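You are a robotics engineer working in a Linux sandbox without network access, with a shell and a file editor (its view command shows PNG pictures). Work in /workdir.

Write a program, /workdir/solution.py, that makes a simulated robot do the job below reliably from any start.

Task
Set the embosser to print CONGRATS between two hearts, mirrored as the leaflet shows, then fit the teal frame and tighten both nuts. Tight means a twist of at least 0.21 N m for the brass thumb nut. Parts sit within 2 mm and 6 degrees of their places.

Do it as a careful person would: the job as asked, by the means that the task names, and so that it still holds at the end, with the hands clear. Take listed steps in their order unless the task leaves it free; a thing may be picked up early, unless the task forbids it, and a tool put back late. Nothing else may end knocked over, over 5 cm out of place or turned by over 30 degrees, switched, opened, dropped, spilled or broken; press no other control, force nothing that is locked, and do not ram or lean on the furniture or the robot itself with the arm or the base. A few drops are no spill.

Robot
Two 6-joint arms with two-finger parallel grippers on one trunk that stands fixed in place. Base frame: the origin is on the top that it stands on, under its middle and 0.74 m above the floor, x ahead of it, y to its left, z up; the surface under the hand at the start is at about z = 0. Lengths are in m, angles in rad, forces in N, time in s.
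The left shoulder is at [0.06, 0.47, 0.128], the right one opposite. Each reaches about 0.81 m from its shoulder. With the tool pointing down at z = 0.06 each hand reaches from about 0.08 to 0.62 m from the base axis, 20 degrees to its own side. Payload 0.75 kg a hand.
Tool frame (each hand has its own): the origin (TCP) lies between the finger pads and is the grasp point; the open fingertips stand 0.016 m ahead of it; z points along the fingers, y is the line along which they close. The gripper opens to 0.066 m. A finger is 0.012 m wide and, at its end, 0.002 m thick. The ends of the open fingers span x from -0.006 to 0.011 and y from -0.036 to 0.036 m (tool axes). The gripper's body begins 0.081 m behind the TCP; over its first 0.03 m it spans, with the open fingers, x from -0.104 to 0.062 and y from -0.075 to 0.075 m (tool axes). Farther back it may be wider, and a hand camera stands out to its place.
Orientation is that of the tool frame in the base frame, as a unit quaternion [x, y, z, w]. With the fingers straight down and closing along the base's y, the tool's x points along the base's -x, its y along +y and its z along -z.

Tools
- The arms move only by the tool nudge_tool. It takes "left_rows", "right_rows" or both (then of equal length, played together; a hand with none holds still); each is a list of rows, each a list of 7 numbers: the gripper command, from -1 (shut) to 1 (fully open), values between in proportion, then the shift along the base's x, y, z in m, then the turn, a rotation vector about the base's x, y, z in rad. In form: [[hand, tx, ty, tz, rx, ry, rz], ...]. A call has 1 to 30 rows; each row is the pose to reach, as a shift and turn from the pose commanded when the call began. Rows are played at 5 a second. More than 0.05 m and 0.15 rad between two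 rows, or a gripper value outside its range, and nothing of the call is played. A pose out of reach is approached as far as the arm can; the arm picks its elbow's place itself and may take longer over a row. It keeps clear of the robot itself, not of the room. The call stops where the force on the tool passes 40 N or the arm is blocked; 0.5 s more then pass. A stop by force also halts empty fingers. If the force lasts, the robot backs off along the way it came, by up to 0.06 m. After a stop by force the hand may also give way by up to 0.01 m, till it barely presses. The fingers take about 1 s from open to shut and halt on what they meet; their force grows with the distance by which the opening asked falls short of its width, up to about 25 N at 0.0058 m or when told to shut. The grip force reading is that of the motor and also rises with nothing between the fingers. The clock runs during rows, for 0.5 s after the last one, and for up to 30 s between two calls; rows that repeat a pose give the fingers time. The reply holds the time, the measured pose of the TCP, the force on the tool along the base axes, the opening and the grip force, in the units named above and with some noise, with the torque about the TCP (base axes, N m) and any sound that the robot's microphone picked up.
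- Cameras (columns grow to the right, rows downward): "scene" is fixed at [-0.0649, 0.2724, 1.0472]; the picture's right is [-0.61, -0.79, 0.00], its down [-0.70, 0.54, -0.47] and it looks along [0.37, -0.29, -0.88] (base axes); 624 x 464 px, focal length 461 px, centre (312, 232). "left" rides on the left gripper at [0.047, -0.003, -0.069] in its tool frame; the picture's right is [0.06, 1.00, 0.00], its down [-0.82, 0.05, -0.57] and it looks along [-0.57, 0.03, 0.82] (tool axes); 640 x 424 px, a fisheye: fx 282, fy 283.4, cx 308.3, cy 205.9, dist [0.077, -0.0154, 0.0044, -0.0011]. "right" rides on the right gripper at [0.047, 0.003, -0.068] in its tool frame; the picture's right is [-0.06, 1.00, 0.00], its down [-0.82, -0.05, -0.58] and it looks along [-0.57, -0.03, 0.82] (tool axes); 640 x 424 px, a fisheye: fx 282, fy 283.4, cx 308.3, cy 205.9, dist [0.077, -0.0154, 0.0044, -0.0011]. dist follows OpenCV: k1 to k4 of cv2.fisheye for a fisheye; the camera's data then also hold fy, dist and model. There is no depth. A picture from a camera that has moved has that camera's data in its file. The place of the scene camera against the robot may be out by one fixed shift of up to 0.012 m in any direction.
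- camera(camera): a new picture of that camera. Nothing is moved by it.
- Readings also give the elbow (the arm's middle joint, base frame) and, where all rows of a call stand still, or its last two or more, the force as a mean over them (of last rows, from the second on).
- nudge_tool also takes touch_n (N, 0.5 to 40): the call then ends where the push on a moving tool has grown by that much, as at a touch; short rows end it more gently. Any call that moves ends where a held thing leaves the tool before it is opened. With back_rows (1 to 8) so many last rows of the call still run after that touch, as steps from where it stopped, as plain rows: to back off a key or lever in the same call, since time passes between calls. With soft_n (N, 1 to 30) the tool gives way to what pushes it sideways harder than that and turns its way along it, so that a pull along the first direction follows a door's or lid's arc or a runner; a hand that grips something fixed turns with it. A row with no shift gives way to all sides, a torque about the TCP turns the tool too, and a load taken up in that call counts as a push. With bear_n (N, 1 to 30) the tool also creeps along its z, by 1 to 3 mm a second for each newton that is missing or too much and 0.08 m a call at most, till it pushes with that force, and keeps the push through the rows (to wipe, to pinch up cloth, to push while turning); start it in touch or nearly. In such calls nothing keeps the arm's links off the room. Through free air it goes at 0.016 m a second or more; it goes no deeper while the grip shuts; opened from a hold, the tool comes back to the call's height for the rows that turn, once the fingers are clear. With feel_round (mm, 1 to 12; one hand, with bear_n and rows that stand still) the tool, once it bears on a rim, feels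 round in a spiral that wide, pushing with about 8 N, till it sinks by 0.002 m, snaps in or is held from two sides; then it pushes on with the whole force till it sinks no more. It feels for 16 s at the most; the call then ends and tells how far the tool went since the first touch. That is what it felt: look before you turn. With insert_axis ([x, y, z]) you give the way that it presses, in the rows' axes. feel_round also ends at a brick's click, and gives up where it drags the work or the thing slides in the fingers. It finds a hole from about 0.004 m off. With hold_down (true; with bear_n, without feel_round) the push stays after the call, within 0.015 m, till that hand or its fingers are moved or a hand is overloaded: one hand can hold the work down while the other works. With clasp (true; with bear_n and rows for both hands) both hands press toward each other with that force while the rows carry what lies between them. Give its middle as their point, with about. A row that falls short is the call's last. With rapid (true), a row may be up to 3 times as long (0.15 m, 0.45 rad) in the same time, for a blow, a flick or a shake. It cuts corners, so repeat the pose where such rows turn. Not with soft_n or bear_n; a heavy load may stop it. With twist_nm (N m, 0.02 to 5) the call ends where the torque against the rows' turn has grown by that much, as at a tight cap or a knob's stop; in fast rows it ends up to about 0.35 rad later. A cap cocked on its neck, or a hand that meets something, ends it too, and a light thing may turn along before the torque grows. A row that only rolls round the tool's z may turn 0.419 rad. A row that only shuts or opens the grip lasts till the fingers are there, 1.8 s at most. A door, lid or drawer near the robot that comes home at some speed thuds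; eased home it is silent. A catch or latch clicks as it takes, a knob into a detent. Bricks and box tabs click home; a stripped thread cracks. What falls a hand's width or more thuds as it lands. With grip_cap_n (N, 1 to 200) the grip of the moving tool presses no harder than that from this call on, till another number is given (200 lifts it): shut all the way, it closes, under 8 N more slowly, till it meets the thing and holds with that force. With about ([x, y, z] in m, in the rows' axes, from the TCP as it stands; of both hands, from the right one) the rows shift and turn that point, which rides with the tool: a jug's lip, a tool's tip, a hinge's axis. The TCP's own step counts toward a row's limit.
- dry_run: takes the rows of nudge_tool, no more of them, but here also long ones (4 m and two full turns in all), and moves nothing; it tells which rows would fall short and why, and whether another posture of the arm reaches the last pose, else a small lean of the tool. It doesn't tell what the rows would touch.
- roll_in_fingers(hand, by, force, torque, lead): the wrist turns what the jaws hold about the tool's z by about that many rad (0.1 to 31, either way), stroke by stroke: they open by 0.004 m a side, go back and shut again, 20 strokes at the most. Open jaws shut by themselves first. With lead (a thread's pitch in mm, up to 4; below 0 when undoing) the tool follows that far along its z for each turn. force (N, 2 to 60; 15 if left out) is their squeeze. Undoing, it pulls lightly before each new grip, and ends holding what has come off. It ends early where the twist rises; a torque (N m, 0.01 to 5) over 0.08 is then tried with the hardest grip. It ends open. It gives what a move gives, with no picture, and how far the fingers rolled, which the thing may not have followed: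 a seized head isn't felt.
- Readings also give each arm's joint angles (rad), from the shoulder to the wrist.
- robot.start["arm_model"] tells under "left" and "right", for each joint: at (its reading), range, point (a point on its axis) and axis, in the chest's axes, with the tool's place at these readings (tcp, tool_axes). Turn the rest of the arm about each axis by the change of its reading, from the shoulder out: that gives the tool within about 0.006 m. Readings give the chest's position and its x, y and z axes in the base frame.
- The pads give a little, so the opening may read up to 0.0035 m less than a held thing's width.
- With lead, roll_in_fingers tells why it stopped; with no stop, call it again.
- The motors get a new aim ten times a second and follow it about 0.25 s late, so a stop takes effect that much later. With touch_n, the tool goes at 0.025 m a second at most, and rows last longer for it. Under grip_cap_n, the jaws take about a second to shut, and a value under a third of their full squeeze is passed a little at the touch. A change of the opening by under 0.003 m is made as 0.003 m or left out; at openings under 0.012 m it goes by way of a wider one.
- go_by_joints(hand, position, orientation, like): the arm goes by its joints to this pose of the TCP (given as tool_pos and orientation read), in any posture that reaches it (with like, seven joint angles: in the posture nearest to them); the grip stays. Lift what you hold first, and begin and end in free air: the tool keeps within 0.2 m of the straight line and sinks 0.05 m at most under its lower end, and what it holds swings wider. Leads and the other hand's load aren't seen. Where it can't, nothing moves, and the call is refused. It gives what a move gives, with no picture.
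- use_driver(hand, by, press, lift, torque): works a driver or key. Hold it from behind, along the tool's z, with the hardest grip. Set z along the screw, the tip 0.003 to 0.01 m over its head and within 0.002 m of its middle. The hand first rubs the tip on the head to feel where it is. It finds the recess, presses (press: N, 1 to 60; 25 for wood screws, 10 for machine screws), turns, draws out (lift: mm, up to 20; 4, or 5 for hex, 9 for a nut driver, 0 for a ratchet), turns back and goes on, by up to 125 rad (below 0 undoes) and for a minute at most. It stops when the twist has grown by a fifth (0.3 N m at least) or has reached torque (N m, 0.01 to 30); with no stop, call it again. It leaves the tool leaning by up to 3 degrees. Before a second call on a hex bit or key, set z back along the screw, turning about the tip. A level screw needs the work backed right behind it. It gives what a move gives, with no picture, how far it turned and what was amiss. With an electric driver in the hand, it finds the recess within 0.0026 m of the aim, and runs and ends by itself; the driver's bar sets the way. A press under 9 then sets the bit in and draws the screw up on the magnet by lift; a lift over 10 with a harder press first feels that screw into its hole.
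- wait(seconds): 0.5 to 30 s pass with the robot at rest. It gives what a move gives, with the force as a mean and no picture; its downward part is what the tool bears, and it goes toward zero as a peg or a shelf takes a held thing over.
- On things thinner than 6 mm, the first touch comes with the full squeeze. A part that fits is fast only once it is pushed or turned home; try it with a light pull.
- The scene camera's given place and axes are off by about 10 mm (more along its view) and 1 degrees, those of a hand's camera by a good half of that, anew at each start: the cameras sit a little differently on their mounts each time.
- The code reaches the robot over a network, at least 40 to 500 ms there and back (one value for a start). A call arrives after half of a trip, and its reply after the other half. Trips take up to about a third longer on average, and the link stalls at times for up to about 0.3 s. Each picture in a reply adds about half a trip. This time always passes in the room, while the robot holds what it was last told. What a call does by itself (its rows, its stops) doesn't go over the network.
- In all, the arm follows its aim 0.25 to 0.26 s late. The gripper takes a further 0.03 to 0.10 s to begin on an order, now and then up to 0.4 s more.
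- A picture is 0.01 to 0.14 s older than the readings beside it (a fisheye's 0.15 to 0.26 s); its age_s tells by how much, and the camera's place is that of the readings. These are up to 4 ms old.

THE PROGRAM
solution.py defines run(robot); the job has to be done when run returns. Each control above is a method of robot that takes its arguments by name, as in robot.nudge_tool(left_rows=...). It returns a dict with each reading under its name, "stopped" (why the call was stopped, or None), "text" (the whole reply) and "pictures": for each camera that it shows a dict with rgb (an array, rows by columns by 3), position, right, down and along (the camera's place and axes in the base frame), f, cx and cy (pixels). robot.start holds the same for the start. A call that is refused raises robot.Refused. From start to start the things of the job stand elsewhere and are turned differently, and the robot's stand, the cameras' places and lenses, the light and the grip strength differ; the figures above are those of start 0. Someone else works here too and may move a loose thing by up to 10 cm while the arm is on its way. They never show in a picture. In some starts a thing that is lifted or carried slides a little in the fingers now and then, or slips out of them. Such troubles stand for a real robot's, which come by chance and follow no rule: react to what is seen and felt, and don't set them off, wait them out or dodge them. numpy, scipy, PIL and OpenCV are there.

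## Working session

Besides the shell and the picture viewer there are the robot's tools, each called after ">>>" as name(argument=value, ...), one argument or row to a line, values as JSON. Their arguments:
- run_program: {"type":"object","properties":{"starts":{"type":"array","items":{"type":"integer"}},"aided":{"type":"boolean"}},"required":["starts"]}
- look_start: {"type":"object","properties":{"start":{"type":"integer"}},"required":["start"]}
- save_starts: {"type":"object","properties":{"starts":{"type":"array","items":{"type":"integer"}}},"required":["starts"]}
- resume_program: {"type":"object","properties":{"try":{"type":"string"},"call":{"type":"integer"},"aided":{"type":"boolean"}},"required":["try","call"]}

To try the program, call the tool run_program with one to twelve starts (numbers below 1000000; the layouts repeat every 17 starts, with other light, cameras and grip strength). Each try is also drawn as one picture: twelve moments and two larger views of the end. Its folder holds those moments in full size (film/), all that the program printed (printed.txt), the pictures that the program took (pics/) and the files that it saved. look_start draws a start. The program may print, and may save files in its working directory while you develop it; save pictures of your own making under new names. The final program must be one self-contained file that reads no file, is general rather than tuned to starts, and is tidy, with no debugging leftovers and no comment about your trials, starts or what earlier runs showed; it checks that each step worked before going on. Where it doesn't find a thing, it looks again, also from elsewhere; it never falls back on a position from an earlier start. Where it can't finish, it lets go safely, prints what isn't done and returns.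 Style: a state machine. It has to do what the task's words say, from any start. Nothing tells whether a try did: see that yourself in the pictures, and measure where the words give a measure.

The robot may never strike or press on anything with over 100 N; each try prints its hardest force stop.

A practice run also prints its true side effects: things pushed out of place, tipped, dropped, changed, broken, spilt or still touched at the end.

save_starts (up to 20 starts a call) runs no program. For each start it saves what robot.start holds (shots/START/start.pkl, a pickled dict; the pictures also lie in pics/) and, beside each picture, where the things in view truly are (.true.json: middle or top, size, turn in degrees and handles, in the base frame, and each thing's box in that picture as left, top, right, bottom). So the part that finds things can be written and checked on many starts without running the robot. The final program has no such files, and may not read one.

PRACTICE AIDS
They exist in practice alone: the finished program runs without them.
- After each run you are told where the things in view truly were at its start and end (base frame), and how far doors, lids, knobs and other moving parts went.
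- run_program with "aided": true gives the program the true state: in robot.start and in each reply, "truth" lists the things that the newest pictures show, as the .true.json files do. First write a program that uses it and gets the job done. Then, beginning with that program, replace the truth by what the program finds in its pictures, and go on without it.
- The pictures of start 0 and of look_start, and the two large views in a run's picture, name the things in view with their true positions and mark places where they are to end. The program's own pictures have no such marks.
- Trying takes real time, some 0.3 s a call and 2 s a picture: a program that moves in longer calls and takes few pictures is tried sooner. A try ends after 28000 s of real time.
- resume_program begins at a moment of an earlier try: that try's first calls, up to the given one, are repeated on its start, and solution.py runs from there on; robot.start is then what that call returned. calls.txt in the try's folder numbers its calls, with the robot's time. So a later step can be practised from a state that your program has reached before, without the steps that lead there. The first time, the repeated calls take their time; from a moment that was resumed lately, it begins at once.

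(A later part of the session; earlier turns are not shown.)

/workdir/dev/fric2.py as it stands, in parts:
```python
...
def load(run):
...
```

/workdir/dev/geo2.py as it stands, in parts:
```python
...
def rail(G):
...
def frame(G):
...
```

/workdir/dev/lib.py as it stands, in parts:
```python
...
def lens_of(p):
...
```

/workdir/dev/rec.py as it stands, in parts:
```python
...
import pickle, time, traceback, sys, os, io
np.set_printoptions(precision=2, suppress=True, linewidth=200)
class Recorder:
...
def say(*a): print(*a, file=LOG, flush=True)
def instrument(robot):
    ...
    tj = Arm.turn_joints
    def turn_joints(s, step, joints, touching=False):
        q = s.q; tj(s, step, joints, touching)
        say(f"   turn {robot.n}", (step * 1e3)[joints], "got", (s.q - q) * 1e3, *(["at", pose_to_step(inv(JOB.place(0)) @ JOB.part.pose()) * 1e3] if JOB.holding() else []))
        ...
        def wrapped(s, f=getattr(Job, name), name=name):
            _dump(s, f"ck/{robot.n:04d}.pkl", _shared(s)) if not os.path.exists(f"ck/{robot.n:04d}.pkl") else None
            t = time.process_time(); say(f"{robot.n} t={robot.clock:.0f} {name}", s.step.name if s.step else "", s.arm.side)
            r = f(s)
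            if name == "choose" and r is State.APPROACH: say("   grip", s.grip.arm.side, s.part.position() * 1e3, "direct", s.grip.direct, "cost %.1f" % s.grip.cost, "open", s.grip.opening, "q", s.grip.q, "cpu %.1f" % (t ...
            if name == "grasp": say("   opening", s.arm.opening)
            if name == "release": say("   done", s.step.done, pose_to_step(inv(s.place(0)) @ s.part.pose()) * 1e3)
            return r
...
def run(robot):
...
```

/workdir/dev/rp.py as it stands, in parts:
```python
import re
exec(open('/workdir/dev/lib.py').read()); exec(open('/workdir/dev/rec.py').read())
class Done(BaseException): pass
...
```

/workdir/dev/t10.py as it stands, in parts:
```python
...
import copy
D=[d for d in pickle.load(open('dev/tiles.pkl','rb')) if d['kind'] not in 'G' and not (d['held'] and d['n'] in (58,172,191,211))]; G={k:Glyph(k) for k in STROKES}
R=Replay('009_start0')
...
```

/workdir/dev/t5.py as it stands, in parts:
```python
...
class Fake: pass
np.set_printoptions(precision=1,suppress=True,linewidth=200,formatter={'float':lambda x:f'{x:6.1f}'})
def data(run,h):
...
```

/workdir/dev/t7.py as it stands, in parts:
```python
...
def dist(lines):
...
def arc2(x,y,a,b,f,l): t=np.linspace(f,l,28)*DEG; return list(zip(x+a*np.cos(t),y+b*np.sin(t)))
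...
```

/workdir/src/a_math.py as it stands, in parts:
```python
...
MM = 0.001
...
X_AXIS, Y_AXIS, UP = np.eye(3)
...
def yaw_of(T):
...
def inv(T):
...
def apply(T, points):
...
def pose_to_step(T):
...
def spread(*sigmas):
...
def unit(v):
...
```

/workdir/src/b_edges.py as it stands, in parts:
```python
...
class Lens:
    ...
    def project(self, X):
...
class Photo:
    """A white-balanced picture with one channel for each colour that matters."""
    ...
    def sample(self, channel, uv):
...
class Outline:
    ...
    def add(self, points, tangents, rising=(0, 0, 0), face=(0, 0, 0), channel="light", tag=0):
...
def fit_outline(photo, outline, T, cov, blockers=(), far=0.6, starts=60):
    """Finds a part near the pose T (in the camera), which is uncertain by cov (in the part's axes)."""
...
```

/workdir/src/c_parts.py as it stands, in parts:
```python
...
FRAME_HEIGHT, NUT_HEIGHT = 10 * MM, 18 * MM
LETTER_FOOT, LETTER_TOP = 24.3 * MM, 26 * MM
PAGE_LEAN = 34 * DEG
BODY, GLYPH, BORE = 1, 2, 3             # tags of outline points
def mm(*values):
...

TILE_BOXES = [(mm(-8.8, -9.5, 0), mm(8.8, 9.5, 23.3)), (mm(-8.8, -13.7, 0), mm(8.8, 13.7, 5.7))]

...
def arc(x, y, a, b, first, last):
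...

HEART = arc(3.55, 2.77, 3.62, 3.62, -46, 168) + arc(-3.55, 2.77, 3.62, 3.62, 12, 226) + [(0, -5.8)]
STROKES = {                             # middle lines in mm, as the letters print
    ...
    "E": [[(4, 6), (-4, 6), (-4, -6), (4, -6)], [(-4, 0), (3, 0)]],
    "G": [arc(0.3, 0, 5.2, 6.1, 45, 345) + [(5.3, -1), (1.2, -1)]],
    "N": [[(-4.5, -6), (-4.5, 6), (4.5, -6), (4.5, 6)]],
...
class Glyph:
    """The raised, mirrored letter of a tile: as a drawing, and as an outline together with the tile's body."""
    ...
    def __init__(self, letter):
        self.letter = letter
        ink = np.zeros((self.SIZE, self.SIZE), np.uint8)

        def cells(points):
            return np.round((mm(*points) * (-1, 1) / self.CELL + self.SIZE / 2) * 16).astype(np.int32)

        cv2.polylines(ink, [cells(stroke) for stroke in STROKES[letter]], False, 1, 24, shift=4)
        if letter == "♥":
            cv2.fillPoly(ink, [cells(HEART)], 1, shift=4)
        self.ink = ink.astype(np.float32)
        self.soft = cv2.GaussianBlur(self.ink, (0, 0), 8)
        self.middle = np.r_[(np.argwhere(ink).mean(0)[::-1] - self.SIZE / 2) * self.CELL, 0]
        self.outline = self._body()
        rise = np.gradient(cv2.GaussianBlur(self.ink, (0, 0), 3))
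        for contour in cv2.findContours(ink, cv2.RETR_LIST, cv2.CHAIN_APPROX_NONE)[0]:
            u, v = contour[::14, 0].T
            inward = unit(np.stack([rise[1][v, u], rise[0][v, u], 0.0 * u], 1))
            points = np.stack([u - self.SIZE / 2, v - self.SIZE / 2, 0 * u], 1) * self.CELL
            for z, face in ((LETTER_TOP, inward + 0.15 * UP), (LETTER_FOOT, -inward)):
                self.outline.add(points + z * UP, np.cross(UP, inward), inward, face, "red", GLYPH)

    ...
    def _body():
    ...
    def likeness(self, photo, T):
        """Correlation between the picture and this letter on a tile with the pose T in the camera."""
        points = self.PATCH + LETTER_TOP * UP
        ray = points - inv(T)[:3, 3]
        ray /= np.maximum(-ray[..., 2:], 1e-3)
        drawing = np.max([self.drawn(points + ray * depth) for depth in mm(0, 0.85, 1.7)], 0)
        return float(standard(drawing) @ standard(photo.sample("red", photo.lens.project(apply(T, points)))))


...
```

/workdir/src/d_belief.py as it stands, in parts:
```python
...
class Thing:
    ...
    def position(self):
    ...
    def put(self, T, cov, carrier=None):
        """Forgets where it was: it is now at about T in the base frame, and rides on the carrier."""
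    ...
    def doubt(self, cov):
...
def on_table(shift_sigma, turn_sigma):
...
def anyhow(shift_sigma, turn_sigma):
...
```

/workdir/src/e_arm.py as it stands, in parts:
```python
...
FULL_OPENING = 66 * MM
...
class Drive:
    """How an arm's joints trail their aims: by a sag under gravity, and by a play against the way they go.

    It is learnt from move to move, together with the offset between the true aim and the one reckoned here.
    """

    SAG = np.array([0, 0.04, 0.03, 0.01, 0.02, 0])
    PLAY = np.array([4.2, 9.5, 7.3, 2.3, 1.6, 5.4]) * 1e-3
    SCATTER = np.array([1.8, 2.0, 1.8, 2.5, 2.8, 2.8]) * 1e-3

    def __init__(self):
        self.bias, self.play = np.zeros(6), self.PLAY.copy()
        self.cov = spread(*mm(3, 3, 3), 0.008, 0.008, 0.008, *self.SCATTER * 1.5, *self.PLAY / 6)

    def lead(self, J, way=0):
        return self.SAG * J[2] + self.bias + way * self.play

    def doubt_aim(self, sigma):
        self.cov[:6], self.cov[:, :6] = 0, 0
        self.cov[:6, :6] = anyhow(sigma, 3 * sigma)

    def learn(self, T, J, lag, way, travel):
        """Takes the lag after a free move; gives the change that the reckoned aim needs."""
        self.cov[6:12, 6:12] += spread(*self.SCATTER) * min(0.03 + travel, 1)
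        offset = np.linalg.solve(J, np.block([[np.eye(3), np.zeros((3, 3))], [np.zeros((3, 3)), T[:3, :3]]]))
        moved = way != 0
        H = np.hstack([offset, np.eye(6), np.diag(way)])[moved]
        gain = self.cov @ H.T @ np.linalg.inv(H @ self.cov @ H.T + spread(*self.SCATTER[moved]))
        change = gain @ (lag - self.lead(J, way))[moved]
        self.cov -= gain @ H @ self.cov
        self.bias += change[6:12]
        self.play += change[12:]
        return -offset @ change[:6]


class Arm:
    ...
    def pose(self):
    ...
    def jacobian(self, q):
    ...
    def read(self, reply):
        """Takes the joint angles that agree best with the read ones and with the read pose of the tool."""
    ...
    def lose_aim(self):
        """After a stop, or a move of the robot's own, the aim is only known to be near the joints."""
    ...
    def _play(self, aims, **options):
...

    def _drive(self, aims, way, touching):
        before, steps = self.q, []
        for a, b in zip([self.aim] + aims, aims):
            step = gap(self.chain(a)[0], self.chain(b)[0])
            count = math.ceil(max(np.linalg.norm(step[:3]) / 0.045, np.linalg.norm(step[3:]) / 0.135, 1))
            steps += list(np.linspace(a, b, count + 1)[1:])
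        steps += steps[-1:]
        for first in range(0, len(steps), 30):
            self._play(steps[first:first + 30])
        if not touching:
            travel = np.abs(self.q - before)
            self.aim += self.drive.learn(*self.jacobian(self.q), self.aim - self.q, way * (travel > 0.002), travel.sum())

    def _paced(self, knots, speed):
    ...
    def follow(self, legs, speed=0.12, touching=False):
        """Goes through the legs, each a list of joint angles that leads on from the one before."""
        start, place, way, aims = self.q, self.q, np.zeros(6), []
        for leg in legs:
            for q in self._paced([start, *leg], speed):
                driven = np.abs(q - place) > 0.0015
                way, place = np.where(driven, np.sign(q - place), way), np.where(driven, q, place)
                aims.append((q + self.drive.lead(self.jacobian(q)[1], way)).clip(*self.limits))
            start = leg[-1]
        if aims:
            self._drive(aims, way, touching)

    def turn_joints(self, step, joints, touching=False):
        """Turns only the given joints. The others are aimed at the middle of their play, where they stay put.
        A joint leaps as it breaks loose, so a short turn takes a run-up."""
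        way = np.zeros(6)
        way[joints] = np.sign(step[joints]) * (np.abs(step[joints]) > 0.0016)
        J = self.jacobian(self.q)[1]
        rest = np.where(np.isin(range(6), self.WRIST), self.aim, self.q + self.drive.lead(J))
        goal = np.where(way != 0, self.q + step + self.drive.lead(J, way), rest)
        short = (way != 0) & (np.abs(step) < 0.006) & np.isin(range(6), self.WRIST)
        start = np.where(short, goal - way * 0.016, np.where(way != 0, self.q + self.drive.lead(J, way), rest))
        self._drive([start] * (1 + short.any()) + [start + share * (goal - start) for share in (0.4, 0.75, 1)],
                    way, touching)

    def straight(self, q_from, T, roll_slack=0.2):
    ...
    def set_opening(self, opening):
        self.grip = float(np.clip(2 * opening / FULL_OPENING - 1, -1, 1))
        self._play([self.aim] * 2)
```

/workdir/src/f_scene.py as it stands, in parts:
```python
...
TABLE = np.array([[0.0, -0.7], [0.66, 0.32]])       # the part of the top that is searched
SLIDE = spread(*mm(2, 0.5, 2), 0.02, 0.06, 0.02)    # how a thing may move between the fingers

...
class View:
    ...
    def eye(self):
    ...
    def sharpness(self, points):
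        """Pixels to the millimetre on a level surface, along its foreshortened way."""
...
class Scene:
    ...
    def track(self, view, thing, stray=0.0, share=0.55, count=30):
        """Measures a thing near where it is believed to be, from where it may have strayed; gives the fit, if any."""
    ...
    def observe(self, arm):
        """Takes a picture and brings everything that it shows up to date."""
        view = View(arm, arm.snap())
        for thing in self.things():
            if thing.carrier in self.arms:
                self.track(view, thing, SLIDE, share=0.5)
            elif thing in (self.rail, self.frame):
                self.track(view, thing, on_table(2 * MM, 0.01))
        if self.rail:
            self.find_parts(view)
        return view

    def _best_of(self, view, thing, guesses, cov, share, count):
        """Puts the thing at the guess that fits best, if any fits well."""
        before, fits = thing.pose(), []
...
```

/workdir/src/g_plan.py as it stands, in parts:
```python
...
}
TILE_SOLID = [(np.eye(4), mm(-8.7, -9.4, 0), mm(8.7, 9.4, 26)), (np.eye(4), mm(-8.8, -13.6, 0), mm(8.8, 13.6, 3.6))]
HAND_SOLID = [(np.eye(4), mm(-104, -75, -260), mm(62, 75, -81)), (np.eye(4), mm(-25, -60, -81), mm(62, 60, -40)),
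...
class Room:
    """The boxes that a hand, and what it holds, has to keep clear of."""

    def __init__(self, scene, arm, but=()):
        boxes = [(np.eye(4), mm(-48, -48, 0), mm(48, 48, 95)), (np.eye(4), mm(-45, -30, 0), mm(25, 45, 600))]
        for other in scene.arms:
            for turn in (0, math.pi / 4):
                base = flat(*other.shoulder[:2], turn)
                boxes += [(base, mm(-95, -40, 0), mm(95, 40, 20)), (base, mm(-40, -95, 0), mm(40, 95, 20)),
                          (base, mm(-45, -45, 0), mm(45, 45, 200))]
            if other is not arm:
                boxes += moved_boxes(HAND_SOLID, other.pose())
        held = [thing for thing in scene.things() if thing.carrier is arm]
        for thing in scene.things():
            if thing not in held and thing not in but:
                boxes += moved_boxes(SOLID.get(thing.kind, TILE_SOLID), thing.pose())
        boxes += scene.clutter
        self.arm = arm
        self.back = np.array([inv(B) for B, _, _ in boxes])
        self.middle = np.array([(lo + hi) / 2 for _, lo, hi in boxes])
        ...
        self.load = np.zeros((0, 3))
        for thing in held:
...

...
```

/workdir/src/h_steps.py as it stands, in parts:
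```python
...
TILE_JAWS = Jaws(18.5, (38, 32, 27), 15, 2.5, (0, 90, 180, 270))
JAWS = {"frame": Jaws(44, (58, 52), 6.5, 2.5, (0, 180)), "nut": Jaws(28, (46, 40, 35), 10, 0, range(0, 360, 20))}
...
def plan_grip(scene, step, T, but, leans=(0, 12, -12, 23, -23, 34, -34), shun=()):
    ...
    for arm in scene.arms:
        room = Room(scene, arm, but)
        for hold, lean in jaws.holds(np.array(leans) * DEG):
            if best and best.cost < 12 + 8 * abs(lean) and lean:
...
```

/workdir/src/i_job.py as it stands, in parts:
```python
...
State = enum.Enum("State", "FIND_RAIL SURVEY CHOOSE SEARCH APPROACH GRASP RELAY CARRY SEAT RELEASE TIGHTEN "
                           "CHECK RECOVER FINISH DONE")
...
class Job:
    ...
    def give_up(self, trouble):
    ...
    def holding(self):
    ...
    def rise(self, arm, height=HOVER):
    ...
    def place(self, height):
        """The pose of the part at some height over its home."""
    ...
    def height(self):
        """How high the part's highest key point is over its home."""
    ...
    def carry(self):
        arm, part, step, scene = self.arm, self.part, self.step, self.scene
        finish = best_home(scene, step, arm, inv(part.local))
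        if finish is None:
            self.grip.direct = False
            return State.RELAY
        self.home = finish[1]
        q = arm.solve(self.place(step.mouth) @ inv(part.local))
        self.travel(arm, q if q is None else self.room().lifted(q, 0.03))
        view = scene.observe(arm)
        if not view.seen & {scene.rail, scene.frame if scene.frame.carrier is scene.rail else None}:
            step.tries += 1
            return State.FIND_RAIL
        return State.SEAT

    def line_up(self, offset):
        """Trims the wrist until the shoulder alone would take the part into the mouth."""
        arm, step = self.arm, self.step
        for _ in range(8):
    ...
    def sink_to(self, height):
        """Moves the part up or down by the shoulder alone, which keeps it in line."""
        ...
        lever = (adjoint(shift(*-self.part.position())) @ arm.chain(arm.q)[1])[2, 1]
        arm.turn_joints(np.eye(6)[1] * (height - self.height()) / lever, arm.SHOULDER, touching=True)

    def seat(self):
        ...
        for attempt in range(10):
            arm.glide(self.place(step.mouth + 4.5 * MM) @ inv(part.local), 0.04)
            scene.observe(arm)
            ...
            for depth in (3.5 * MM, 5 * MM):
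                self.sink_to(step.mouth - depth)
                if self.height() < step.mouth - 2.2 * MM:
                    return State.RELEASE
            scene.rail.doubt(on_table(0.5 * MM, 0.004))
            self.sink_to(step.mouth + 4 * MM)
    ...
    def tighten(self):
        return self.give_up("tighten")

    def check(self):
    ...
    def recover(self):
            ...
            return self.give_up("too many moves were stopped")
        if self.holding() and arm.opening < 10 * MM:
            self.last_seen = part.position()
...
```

View /workdir/dev/a.png

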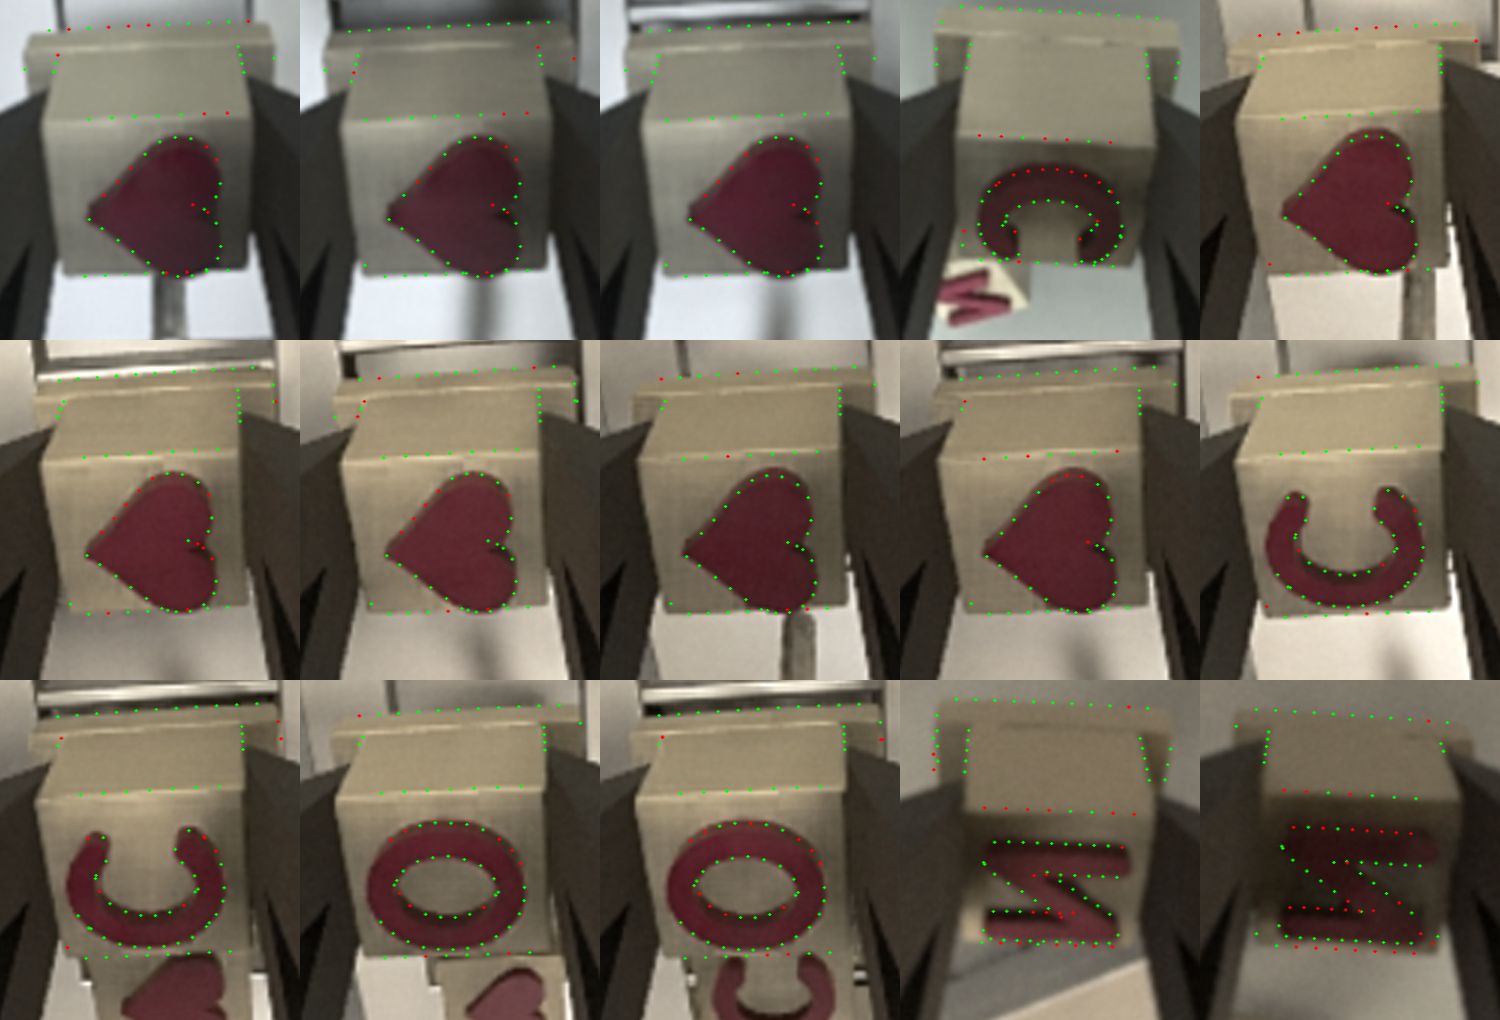

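```bash
cd /workdir; python3 - <<'EOF'
p='src/c_parts.py'; s=open(p).read()
s=s.replace("mm(8.8, 9.5, 23.3)), (mm(-8.8, -13.7, 0), mm(8.8, 13.7, 5.7))","mm(8.8, 9.5, 23.1)), (mm(-8.8, -13.7, 0), mm(8.8, 13.7, 5.6))").replace("LETTER_FOOT, LETTER_TOP = 24.3 * MM","LETTER_FOOT, LETTER_TOP = 23.9 * MM")
s=s.replace('''            u, v = contour[::14, 0].T
            inward = unit(np.stack([rise[1][v, u], rise[0][v, u], 0.0 * u], 1))
            points = np.stack([u - self.SIZE / 2, v - self.SIZE / 2, 0 * u], 1) * self.CELL
            for z, face in ((LETTER_TOP, inward + 0.15 * UP), (LETTER_FOOT, -inward)):
                self.outline.add(points + z * UP, np.cross(UP, inward), inward, face, "red", GLYPH)''','''            for z, every, facing in ((LETTER_TOP, 11, (1, 1, 0.15)), (LETTER_FOOT, 26, (-1, -1, 0))):
                u, v = contour[::every, 0].T
                inward = unit(np.stack([rise[1][v, u], rise[0][v, u], 0.0 * u], 1))
                points = np.stack([u - self.SIZE / 2, v - self.SIZE / 2, 0 * u], 1) * self.CELL + z * UP
                self.outline.add(points, np.cross(UP, inward), inward, (inward + UP) * facing, "red", GLYPH)''')
s=s.replace("mm(0, 0.85, 1.7)","mm(0, 1.1, 2.2)")
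open(p,'w').write(s)
EOF
cat > dev/t11.py <<'EOF'
src=open('/workdir/dev/t7.py').read(); exec(src[:src.index("M={")])
D=[d for d in pickle.load(open('dev/tiles.pkl','rb')) if d['kind']=='G']; V=[]
for d in D:
    lens=lens_of(d['pic']); ph=Photo(d['pic']['rgb'],lens); T=fit_outline(ph,Glyph._body(),d['T'],spread(*mm(.6,.6,.2),.002,.002,.03)).T
    I=ph.sample('red',lens.project(apply(T,np.stack([-X*MM,Y*MM,np.full(X.shape,.026)],-1)))); e=inv(T)[:3,3]; V.append((I,np.array([-e[0],e[1]])/(e[2]-.026)))
m=(np.abs(X)<8.5)&(np.abs(Y)<9)
def shape(x,a,b,f,l,u,y,v): return [arc2(x,0,a,b,f*10,l*10)+[(u,y),(v,y)]]
def res(p):
    ink=(0.5-(dist(shape(*p[2:10]))-p[0]/2)*S).clip(0,1).astype(np.float32); out=[]
    for k,(I,t) in enumerate(V):
        o=p[10+2*k:12+2*k]
        im=np.max([cv2.warpAffine(ink,np.float32([[1,0,(t[0]*z+o[0])*S],[0,1,(t[1]*z+o[1])*S]]),ink.shape) for z in np.linspace(0,p[1],4)],0); im=cv2.GaussianBlur(im,(31,31),(.45 if k<3 else .7)*S)
        A=np.stack([im[m],np.ones(m.sum())],1); out.append(A@np.linalg.lstsq(A,I[m],rcond=None)[0]-I[m])
    return np.r_[np.concatenate(out),p[10:]*3]
r=least_squares(res,np.r_[2.4,2,.3,5.2,6,5,34.5,5.3,-.8,1.2,np.zeros(2*len(V))],x_scale=.1,jac=lambda p:np.stack([(res(p+.07*e)-res(p-.07*e))/.14 for e in np.eye(len(p))],1),max_nfev=20)
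print(r.x.round(2),r.fun.std())
EOF
python3 dev/t11.py
```

```text
[ 2.19  2.08  0.    4.76  5.81  5.26 34.88  4.84 -1.36  0.85 -0.09  0.16 -0.13  0.19 -0.12  0.1   0.26 -0.27  0.14  0.24] 0.05030559657301983
```

```bash
cd /workdir; python3 - <<'EOF'
def sub(p,*pairs):
    s=open(p).read()
    for a,b in pairs:
        assert s.count(a)==1,(p,a,s.count(a)); s=s.replace(a,b)
    open(p,'w').write(s)
sub('src/c_parts.py',("[arc(0.3, 0, 5.2, 6.1, 45, 345) + [(5.3, -1), (1.2, -1)]]","[arc(0, 0, 4.9, 5.9, 52, 348) + [(0.8, -1.25)]]"),
 ("False, 1, 24, shift=4","False, 1, 22, shift=4"),("3.62, 3.62, -46, 168) + arc(-3.55, 2.77, 3.62, 3.62, 12, 226) + [(0, -5.8)]","3.55, 3.55, -46, 172) + arc(-3.55, 2.77, 3.55, 3.55, 8, 226) + [(0, -5.7)]"))
sub('src/e_arm.py',
('''    It is learnt from move to move, together with the offset between the true aim and the one reckoned here.
    """

    SAG = np.array([0, 0.04, 0.03, 0.01, 0.02, 0])
    PLAY = np.array([4.2, 9.5, 7.3, 2.3, 1.6, 5.4]) * 1e-3
    SCATTER = np.array([1.8, 2.0, 1.8, 2.5, 2.8, 2.8]) * 1e-3

    def __init__(self):
        self.bias, self.play = np.zeros(6), self.PLAY.copy()
        self.cov = spread(*mm(3, 3, 3), 0.008, 0.008, 0.008, *self.SCATTER * 1.5, *self.PLAY / 6)

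    def lead(self, J, way=0):
        return self.SAG * J[2] + self.bias + way * self.play
''','''    It is learnt from move to move, together with the offset between the true aim and the one reckoned here.
    """

    SAG = np.diag([0, 0.065, 0.029, 0.02, 0.03, 0]) + np.diag([0, -0.037, 0, 0, 0], 1)
    PLAY = np.array([4.6, 10.5, 7.6, 2.2, 1.7, 5.5]) * 1e-3
    SCATTER = np.array([1.2, 2.0, 1.5, 2.0, 2.2, 2.5]) * 1e-3
    WANDER = 0.75 * MM

    def __init__(self):
        self.bias, self.play = np.zeros(6), self.PLAY.copy()
        self.cov = spread(*mm(3, 3, 3), 0.008, 0.008, 0.008, *self.SCATTER, *self.PLAY / 6)

    def lead(self, J, way=0):
        return self.SAG @ J[2] + self.bias + way * self.play
'''),
("spread(*self.SCATTER) * min(0.03 + travel, 1)","spread(*self.SCATTER / 3) * min(0.02 + travel, 1)"),
('''        gain = self.cov @ H.T @ np.linalg.inv(H @ self.cov @ H.T + spread(*self.SCATTER[moved]))
''','''        noise = spread(*self.SCATTER[moved]) + self.WANDER ** 2 * H[:, :3] @ H[:, :3].T
        gain = self.cov @ H.T @ np.linalg.inv(H @ self.cov @ H.T + noise)
'''),
('''    def _drive(self, aims, way, touching):
        before, steps = self.q, []
''','''    def _drive(self, aims):
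        steps = []
'''),
('''        if not touching:
            travel = np.abs(self.q - before)
            self.aim += self.drive.learn(*self.jacobian(self.q), self.aim - self.q, way * (travel > 0.002), travel.sum())
''',''),
('''        start, place, way, aims = self.q, self.q, np.zeros(6), []
''','''        before, start, place, way, aims = self.q, self.q, self.q, np.zeros(6), []
'''),
('''        if aims:
            self._drive(aims, way, touching)

    def turn_joints(self, step, joints, touching=False):''','''        if aims:
            self._drive(aims)
        if aims and not touching:
            travel = np.abs(self.q - before)
            self.aim += self.drive.learn(*self.jacobian(self.q), self.aim - self.q, way * (travel > 0.004), travel.sum())

    def turn_joints(self, step, joints):'''),
('''        J = self.jacobian(self.q)[1]
        rest = np.where(np.isin(range(6), self.WRIST), self.aim, self.q + self.drive.lead(J))
        goal = np.where(way != 0, self.q + step + self.drive.lead(J, way), rest)
        short = (way != 0) & (np.abs(step) < 0.006) & np.isin(range(6), self.WRIST)
        start = np.where(short, goal - way * 0.016, np.where(way != 0, self.q + self.drive.lead(J, way), rest))
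        self._drive([start] * (1 + short.any()) + [start + share * (goal - start) for share in (0.4, 0.75, 1)],
                    way, touching)
''','''        start = self.q + self.drive.lead(self.jacobian(self.q)[1], way)
        goal = start + step * (way != 0)
        short = (way != 0) & (np.abs(step) < 0.006) & np.isin(range(6), self.WRIST)
        start = np.where(short, goal - way * (0.01 + 2 * self.drive.play), start)
        self._drive([start] * (1 + short.any()) + [start + share * (goal - start) for share in (0.4, 0.75, 1)])
'''),
('''        self._play([self.aim] * 2)''','''        self._play([self.aim] * 2)

    def roll(self, **how):
        """Turns what the jaws hold, stroke by stroke. It ends with open jaws."""
        reply = self.read(self.robot.roll_in_fingers(hand=self.side, **how))
        self.grip = 2 * self.opening / FULL_OPENING - 1
        self.lose_aim()
        return reply'''))
sub('src/f_scene.py',
("SLIDE = spread(*mm(2, 0.5, 2), 0.02, 0.06, 0.02)    # how a thing may move between the fingers",
 "SLIDE = spread(*mm(0.5, 0.2, 2), 0.004, 0.008, 0.004)       # how a thing may move between the fingers"),
('''            if thing.carrier in self.arms:
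                self.track(view, thing, SLIDE, share=0.5)
            elif thing in (self.rail, self.frame):
                self.track(view, thing, on_table(2 * MM, 0.01))
''','''            if thing.carrier in self.arms:
                thing.doubt(SLIDE / 40)
                if not self.track(view, thing, SLIDE, share=0.62):
                    self.track(view, thing, 4 * SLIDE + anyhow(1.5 * MM, 0.05), share=0.62)
            elif thing in (self.rail, self.frame):
                self.track(view, thing, on_table(2 * MM, 0.01))
            elif thing.carrier and view.sharpness(thing.position()) > 1:
                thing.doubt(on_table(0.05 * MM, 0.002))
                self.track(view, thing, on_table(0.5 * MM, 0.02), share=0.62, count=20)
'''))
sub('src/g_plan.py',
("TILE_SOLID = [(np.eye(4), mm(-8.7, -9.4, 0), mm(8.7, 9.4, 26)), (np.eye(4), mm(-8.8, -13.6, 0), mm(8.8, 13.6, 3.6))]","TILE_SOLID = [(np.eye(4), mm(-8.8, -9.5, 0), mm(8.8, 9.5, 26)), (np.eye(4), *TILE_BOXES[1])]"),
('''    """The boxes that a hand, and what it holds, has to keep clear of."""

    def __init__(self, scene, arm, but=()):''','''    """The boxes that a hand, and what it holds, has to keep clear of. Alone: the other hand will be out of the way."""

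    def __init__(self, scene, arm, but=(), alone=False):'''),
("            if other is not arm:\n","            if other is not arm and not alone:\n"))
sub('src/h_steps.py',("        room = Room(scene, arm, but)\n","        room = Room(scene, arm, but, alone=True)\n"))
sub('src/i_job.py',("arm.SHOULDER, touching=True)","arm.SHOULDER)"),
("step.mouth + 4.5 * MM) @ inv","step.mouth + 4 * MM) @ inv"),
("        if not view.seen & {scene.rail, scene.frame if scene.frame.carrier is scene.rail else None}:","        if not any(scene.rail in (thing, thing.carrier) for thing in view.seen):"),
('''                self.sink_to(step.mouth - depth)
''','''                self.sink_to(step.mouth - depth)
                if part is scene.frame:
                    scene.observe(arm)
'''),
("        if self.holding() and arm.opening < 10 * MM:","        if self.holding() and arm.opening < JAWS.get(part.kind, TILE_JAWS).width - 6 * MM:"),
('''        return self.give_up("tighten")
''','''        arm, part, step, scene = self.arm, self.part, self.step, self.scene
        for _ in range(8):
            reply = arm.roll(by=12.5, lead=1.0, torque=0.33)
            say(reply["text"].split("left_tool_pos")[0][:600], "|", reply["text"].split("chest axes")[-1][50:], "|", reply["stopped"], arm.q, arm.opening)
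            if part.carrier is arm:
                part.put(self.place(step.mouth - 2 * MM), spread(*mm(0.3, 0.3, 3), 0.005, 0.005, 0.001), scene.rail)
            part.doubt(spread(*mm(0.1, 0.1, 3), 0.001, 0.001, 0.001))
            scene.rail.doubt(on_table(1 * MM, 0.01))
            scene.observe(arm)
            say("   nut height", self.height(), "tool", pose_to_step(inv(self.place(0)) @ arm.pose()) * 1e3, "rail", scene.rail.position(), yaw_of(scene.rail.pose()))
            if "twist" in reply["text"] and self.height() < 2 * MM:
                break
        step.part, step.done = part, True
        arm.set_opening(0.046)
        self.rise(arm)
        return State.CHOOSE
'''))
sub('dev/rec.py',("def turn_joints(s, step, joints, touching=False):","def turn_joints(s, step, joints):"),("tj(s, step, joints, touching)","tj(s, step, joints)"),
("np.set_printoptions(precision=2,","np.set_printoptions(precision=1,"),
('''"q", s.grip.q,''','''"q", [round(float(x), 2) for x in s.grip.q],'''))
EOF
cat > dev/x2.py <<'EOF'
def experiment(job):
    if job.robot.start['right_tool_pos'][0] < 0.345 and job.robot.start['right_tool_pos'][0] > 0.3:
        for st in job.steps[:10]: st.done = True
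    job.run()
EOF
dev/build.sh dev/rec.py dev/x2.py
```

```text
1843 solution.py
```

>>> run_program(
  starts=[0,5,2],
  aided=true,
)

```text
start 0: the program ran to its end; ended at 1435 s after 424 calls; force stops 0; side effects: none; picture: runs/010_start0/film.png
truly, at the start (base frame, m): embosser rail middle [0.312, -0.127, 0.021], turned -89.0 degrees; heart tile middle [0.224, -0.059, 0.013], turned 88.0 degrees; letter c tile middle [0.252, 0.169, 0.013], turned -141.0 degrees; letter o tile middle [0.213, -0.189, 0.013], turned -85.0 degrees; letter n tile middle [0.226, 0.067, 0.013], turned 113.0 degrees; letter g tile middle [0.25, 0.225, 0.013], turned -159.0 degrees; letter r tile middle [0.17, -0.336, 0.013], turned -38.0 degrees; letter a tile middle [0.094, -0.205, 0.013], turned -20.0 degrees; letter t tile middle [0.166, -0.389, 0.013], turned -26.0 degrees; letter s tile middle [0.145, -0.136, 0.013], turned -135.0 degrees; heart tile middle [0.103, 0.011, 0.013], turned -133.0 degrees; clamp frame middle [0.4, -0.142, 0.005], turned -88.0 degrees; brass thumb nut middle [0.292, 0.106, 0.009], turned -1.0 degrees; brass thumb nut middle [0.277, -0.343, 0.009], turned -9.0 degrees; paper crimper leaflet middle [0.539, 0.475, 0.133], turned -90.0 degrees; hand wheel middle [0.403, 0.475, 0.014], turned 90.0 degrees
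truly, at the end (base frame, m): embosser rail middle [0.311, -0.131, 0.021], turned -89.0 degrees; heart tile middle [0.313, -0.225, 0.027], turned -89.0 degrees; letter c tile middle [0.312, -0.204, 0.027], turned -89.0 degrees; letter o tile middle [0.312, -0.183, 0.027], turned -89.0 degrees; letter n tile middle [0.312, -0.163, 0.027], turned 91.0 degrees; letter g tile middle [0.311, -0.142, 0.027], turned -89.0 degrees; letter r tile middle [0.311, -0.121, 0.027], turned -89.0 degrees; letter a tile middle [0.31, -0.1, 0.027], turned -89.0 degrees; letter t tile middle [0.31, -0.079, 0.027], turned -89.0 degrees; letter s tile middle [0.31, -0.058, 0.027], turned 91.0 degrees; heart tile middle [0.309, -0.037, 0.027], turned -88.0 degrees; clamp frame middle [0.311, -0.132, 0.025], turned 91.0 degrees; brass thumb nut middle [0.314, -0.274, 0.045], turned 28.0 degrees; brass thumb nut middle [0.308, 0.012, 0.045], turned -100.0 degrees; brass bush middle [0.317, 0.234, 0.027], turned -90.0 degrees; spacer sleeve middle [0.379, 0.234, 0.066], turned -90.0 degrees
truly, parts that move: pink fudge box inner wall turns from 90 (shut) to 0 (open) degrees: -0 at the start, -0 to -0 on the way, -0 at the end
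GRASP: the right arm fell short
errors [array([-0.2,  0. , -0.3, -2.2,  1.3, -2.8]), array([-1. ,  2.5, -4.3,  0.2,  4.2, -0.4])] clock 1434.7

start 5: the program ran to its end; ended at 1957 s after 546 calls; force stops 0; side effects: none; picture: runs/010_start5/film.png
truly, at the start (base frame, m): embosser rail middle [0.344, -0.213, 0.021], turned 92.0 degrees; heart tile middle [0.138, -0.164, 0.013], turned -142.0 degrees; letter c tile middle [0.303, -0.426, 0.013], turned 82.0 degrees; letter o tile middle [0.25, -0.557, 0.013], turned -41.0 degrees; letter n tile middle [0.253, -0.168, 0.013], turned -50.0 degrees; letter g tile middle [0.226, 0.041, 0.013], turned -110.0 degrees; letter r tile middle [0.198, -0.265, 0.013], turned -140.0 degrees; letter a tile middle [0.277, -0.089, 0.013], turned 146.0 degrees; letter t tile middle [0.32, -0.502, 0.013], turned -87.0 degrees; letter s tile middle [0.153, -0.106, 0.013], turned 108.0 degrees; heart tile middle [0.34, -0.002, 0.013], turned 93.0 degrees; clamp frame middle [0.455, -0.178, 0.005], turned -91.0 degrees; brass thumb nut middle [0.491, 0.113, 0.009], turned -20.0 degrees; brass thumb nut middle [0.467, -0.391, 0.009], turned 103.0 degrees; idle roller middle [0.429, 0.604, 0.061], turned -90.0 degrees; hand wheel middle [0.453, 0.425, 0.014], turned 90.0 degrees
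truly, at the end (base frame, m): embosser rail middle [0.345, -0.212, 0.021], turned 92.0 degrees; heart tile middle [0.138, -0.164, 0.013], turned -142.0 degrees; letter c tile middle [0.246, -0.487, 0.013], turned -4.0 degrees; letter o tile middle [0.25, -0.557, 0.013], turned -41.0 degrees; letter n tile middle [0.253, -0.168, 0.013], turned -50.0 degrees; letter g tile middle [0.226, 0.041, 0.013], turned -110.0 degrees; letter r tile middle [0.198, -0.265, 0.013], turned -140.0 degrees; letter a tile middle [0.277, -0.089, 0.013], turned 146.0 degrees; letter t tile middle [0.352, -0.516, 0.013], turned -71.0 degrees; letter s tile middle [0.153, -0.106, 0.013], turned 108.0 degrees; heart tile middle [0.34, -0.002, 0.013], turned 93.0 degrees; clamp frame middle [0.345, -0.213, 0.025], turned 92.0 degrees; brass thumb nut middle [0.316, -0.034, 0.009], turned 153.0 degrees; brass thumb nut middle [0.425, -0.598, 0.014], turned -37.0 degrees; brass bush middle [0.367, 0.184, 0.027], turned -90.0 degrees; spacer sleeve middle [0.429, 0.184, 0.066], turned -90.0 degrees
truly, parts that move: pink fudge box inner wall turns from 90 (shut) to 0 (open) degrees: -0 at the start, -0 to -0 on the way, -0 at the end
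errors [array([ 0.5, -0.1,  0.1, -2.8, -0.3,  3.5]), array([-0.5,  0.3, -1.5,  1.8,  0.8,  1. ])] clock 1956.8

start 2: the program ran to its end; ended at 1275 s after 441 calls; force stops 0; side effects: none; picture: runs/010_start2/film.png
truly, at the start (base frame, m): embosser rail middle [0.401, -0.161, 0.021], turned -99.0 degrees; heart tile middle [0.242, 0.044, 0.013], turned 11.0 degrees; letter c tile middle [0.24, -0.204, 0.013], turned 9.0 degrees; letter o tile middle [0.504, -0.404, 0.013], turned -119.0 degrees; letter n tile middle [0.56, 0.083, 0.013], turned -43.0 degrees; letter g tile middle [0.217, -0.058, 0.013], turned 122.0 degrees; letter r tile middle [0.414, -0.444, 0.013], turned -101.0 degrees; letter a tile middle [0.306, -0.225, 0.013], turned -9.0 degrees; letter t tile middle [0.38, -0.38, 0.013], turned -116.0 degrees; letter s tile middle [0.463, 0.088, 0.013], turned 12.0 degrees; heart tile middle [0.331, -0.462, 0.013], turned 115.0 degrees; clamp frame middle [0.493, -0.195, 0.005], turned -90.0 degrees; brass thumb nut middle [0.505, 0.053, 0.009], turned -86.0 degrees; brass thumb nut middle [0.516, -0.474, 0.009], turned 28.0 degrees; spacer sleeve middle [0.479, 0.184, 0.066], turned -90.0 degrees; brass bush middle [0.417, 0.184, 0.027], turned -90.0 degrees
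truly, at the end (base frame, m): embosser rail middle [0.395, -0.17, 0.021], turned -103.0 degrees; heart tile middle [0.417, -0.078, 0.027], turned -103.0 degrees; letter c tile middle [0.379, -0.241, 0.027], turned -103.0 degrees; letter o tile middle [0.384, -0.221, 0.027], turned -103.0 degrees; letter n tile middle [0.389, -0.201, 0.027], turned 77.0 degrees; letter g tile middle [0.393, -0.18, 0.027], turned -103.0 degrees; letter r tile middle [0.398, -0.159, 0.027], turned -103.0 degrees; letter a tile middle [0.402, -0.139, 0.027], turned -103.0 degrees; letter t tile middle [0.407, -0.118, 0.027], turned -103.0 degrees; letter s tile middle [0.412, -0.098, 0.027], turned 77.0 degrees; heart tile middle [0.374, -0.262, 0.027], turned -103.0 degrees; clamp frame middle [0.396, -0.17, 0.025], turned -103.0 degrees; brass thumb nut middle [0.427, -0.031, 0.045], turned 112.0 degrees; brass thumb nut middle [0.363, -0.309, 0.043], turned -131.0 degrees; brass bush middle [0.417, 0.184, 0.027], turned -90.0 degrees; bearing plate middle [0.293, 0.425, 0.005], turned -90.0 degrees
truly, parts that move: pink fudge box inner wall turns from 90 (shut) to 0 (open) degrees: -0 at the start, -0 to -0 on the way, -0 at the end
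SEARCH: stopped in row 8 (right hand): the held thing left the tool; the commanded pose is now the measured one
errors [array([ 0.4, -0.1, -0.4,  2.1, -2.4, -0.7]), array([-1.2, -0.5,  0.3,  0.1,  1.4, -1.5])] clock 1275.0
```

```bash
cd /workdir; grep -n -A45 "seat the right nut" runs/010_start0/trace.txt | cut -c1-420 | head -60
```

```text
315:365 t=838 seat the right nut right
316-   pic 367 right rail:75/116 frame:98/105 O:63/72 ♥:50/62 C:48/63 nut:33/51 parts P[E] held [ -0.7  -0.7   3.1 -26.9  15.8   0. ]
317-   turn 368 [  1.6 -11.5  -0.6] got [ 0.1  0.4  0.2 -0.4 -2.9  0.2] at [-1.  -0.6 15.6  6.7 -3.5  0.4]
318-   turn 369 [ 1.8 -8.9 -0.7] got [ 0.1 -0.4  0.1  3.1 -6.4 -0.1] at [ 0.3  0.3 15.7 10.4 -9.7 -0.9]
319-   turn 370 [-1.5 -2.6  0.8] got [-0.1  0.2 -0.2 -0.  -0.7 -0. ] at [  0.5   0.3  15.6  10.4 -10.4  -0.9]
320-   turn 371 [20.7] got [-0.1 21.6  1.3  1.2 -2.5 -0.4] at [-1.3  0.3  8.4  8.6  9.9 -1.2]
321-371 t=849 tighten the right nut right
322-clock: 940.3
323- | 0]]
324-fingers rolled: 5.62
325-strokes: 7 | None [0.6 0.1 2.1 0.1 1.  3.1] 0.0655
326-   pic 373 right rail:12/13! frame:31/37 O:9/14! ♥:30/70! C:24/70! nut:11/62! parts PE
327-   nut height 0.009999999999999936 tool [   -0.9    -4.9    16.9 -3098.7  -389.5    73.9] rail [ 0.3 -0.1  0. ] -1.5732788645070024
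328-clock: 1001.1
329- | 0]]
330-fingers rolled: 0.017
331-strokes: 1
332-stopped: the grip shut on nothing | the grip shut on nothing [0.6 0.1 2.1 0.1 1.  3.1] 0.0386
333-   pic 375 right rail:13/13! frame:32/40 O:8/17! ♥:24/67! C:22/72! nut:13/45! parts PE
334-   nut height 0.009999999999999946 tool [    3.1   -11.6    15.7 -3094.6  -363.6    93.6] rail [ 0.3 -0.1  0. ] -1.5791842385047097
335-clock: 1004.1
336- | 0.0, 1.0]]
337-fingers rolled: 0.0
338-strokes: 0
339-stopped: the jaws are shut, and hold nothing | the jaws are shut, and hold nothing [0.6 0.1 2.1 0.1 1.  3.1] 0.0386
340-   pic 377 right rail:13/13! frame:33/40 O:7/16! ♥:24/67! C:25/71! nut:7/46! parts PE
341-   nut height 0.00999999999999995 tool [    3.1   -11.5    15.6 -3095.1  -361.7    95.7] rail [ 0.3 -0.1  0. ] -1.5772872497917634
342-clock: 1006.4
343- | 0]]
344-fingers rolled: 0.0
345-strokes: 0
346-stopped: the jaws are shut, and hold nothing | the jaws are shut, and hold nothing [0.6 0.1 2.1 0.1 1.  3.1] 0.0378
347-   pic 379 right rail:13/13! frame:33/40 O:5/17! ♥:25/67! C:24/71! nut:7/45! parts PE
348-   nut height 0.009999999999999946 tool [    3.2   -11.2    15.7 -3098.4  -360.6    92.9] rail [ 0.3 -0.1  0. ] -1.5764799133430454
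349-clock: 1009.4
350- | 01, 0.0001, 1.0]]
351-fingers rolled: 0.0
352-strokes: 0
353-stopped: the jaws are shut, and hold nothing | the jaws are shut, and hold nothing [0.6 0.1 2.1 0.1 1.  3.1] 0.0378
354-   pic 381 right rail:13/13! frame:31/40 O:5/17! ♥:24/67! C:24/72! nut:5/45! parts PE
355-   nut height 0.009999999999999946 tool [    3.1   -11.3    15.8 -3099.9  -362.7    91.8] rail [ 0.3 -0.1  0. ] -1.575504112961713
356-clock: 1080.6
357- | 0]]
358-fingers rolled: 0.052
359-strokes: 3 | None [0.6 0.1 2.1 0.1 1.  2.6] 0.0658
360-   pic 383 right rail:12/12! frame:16/17! ♥:53/57 C:8/9! nut:32/62! parts [P]E
```

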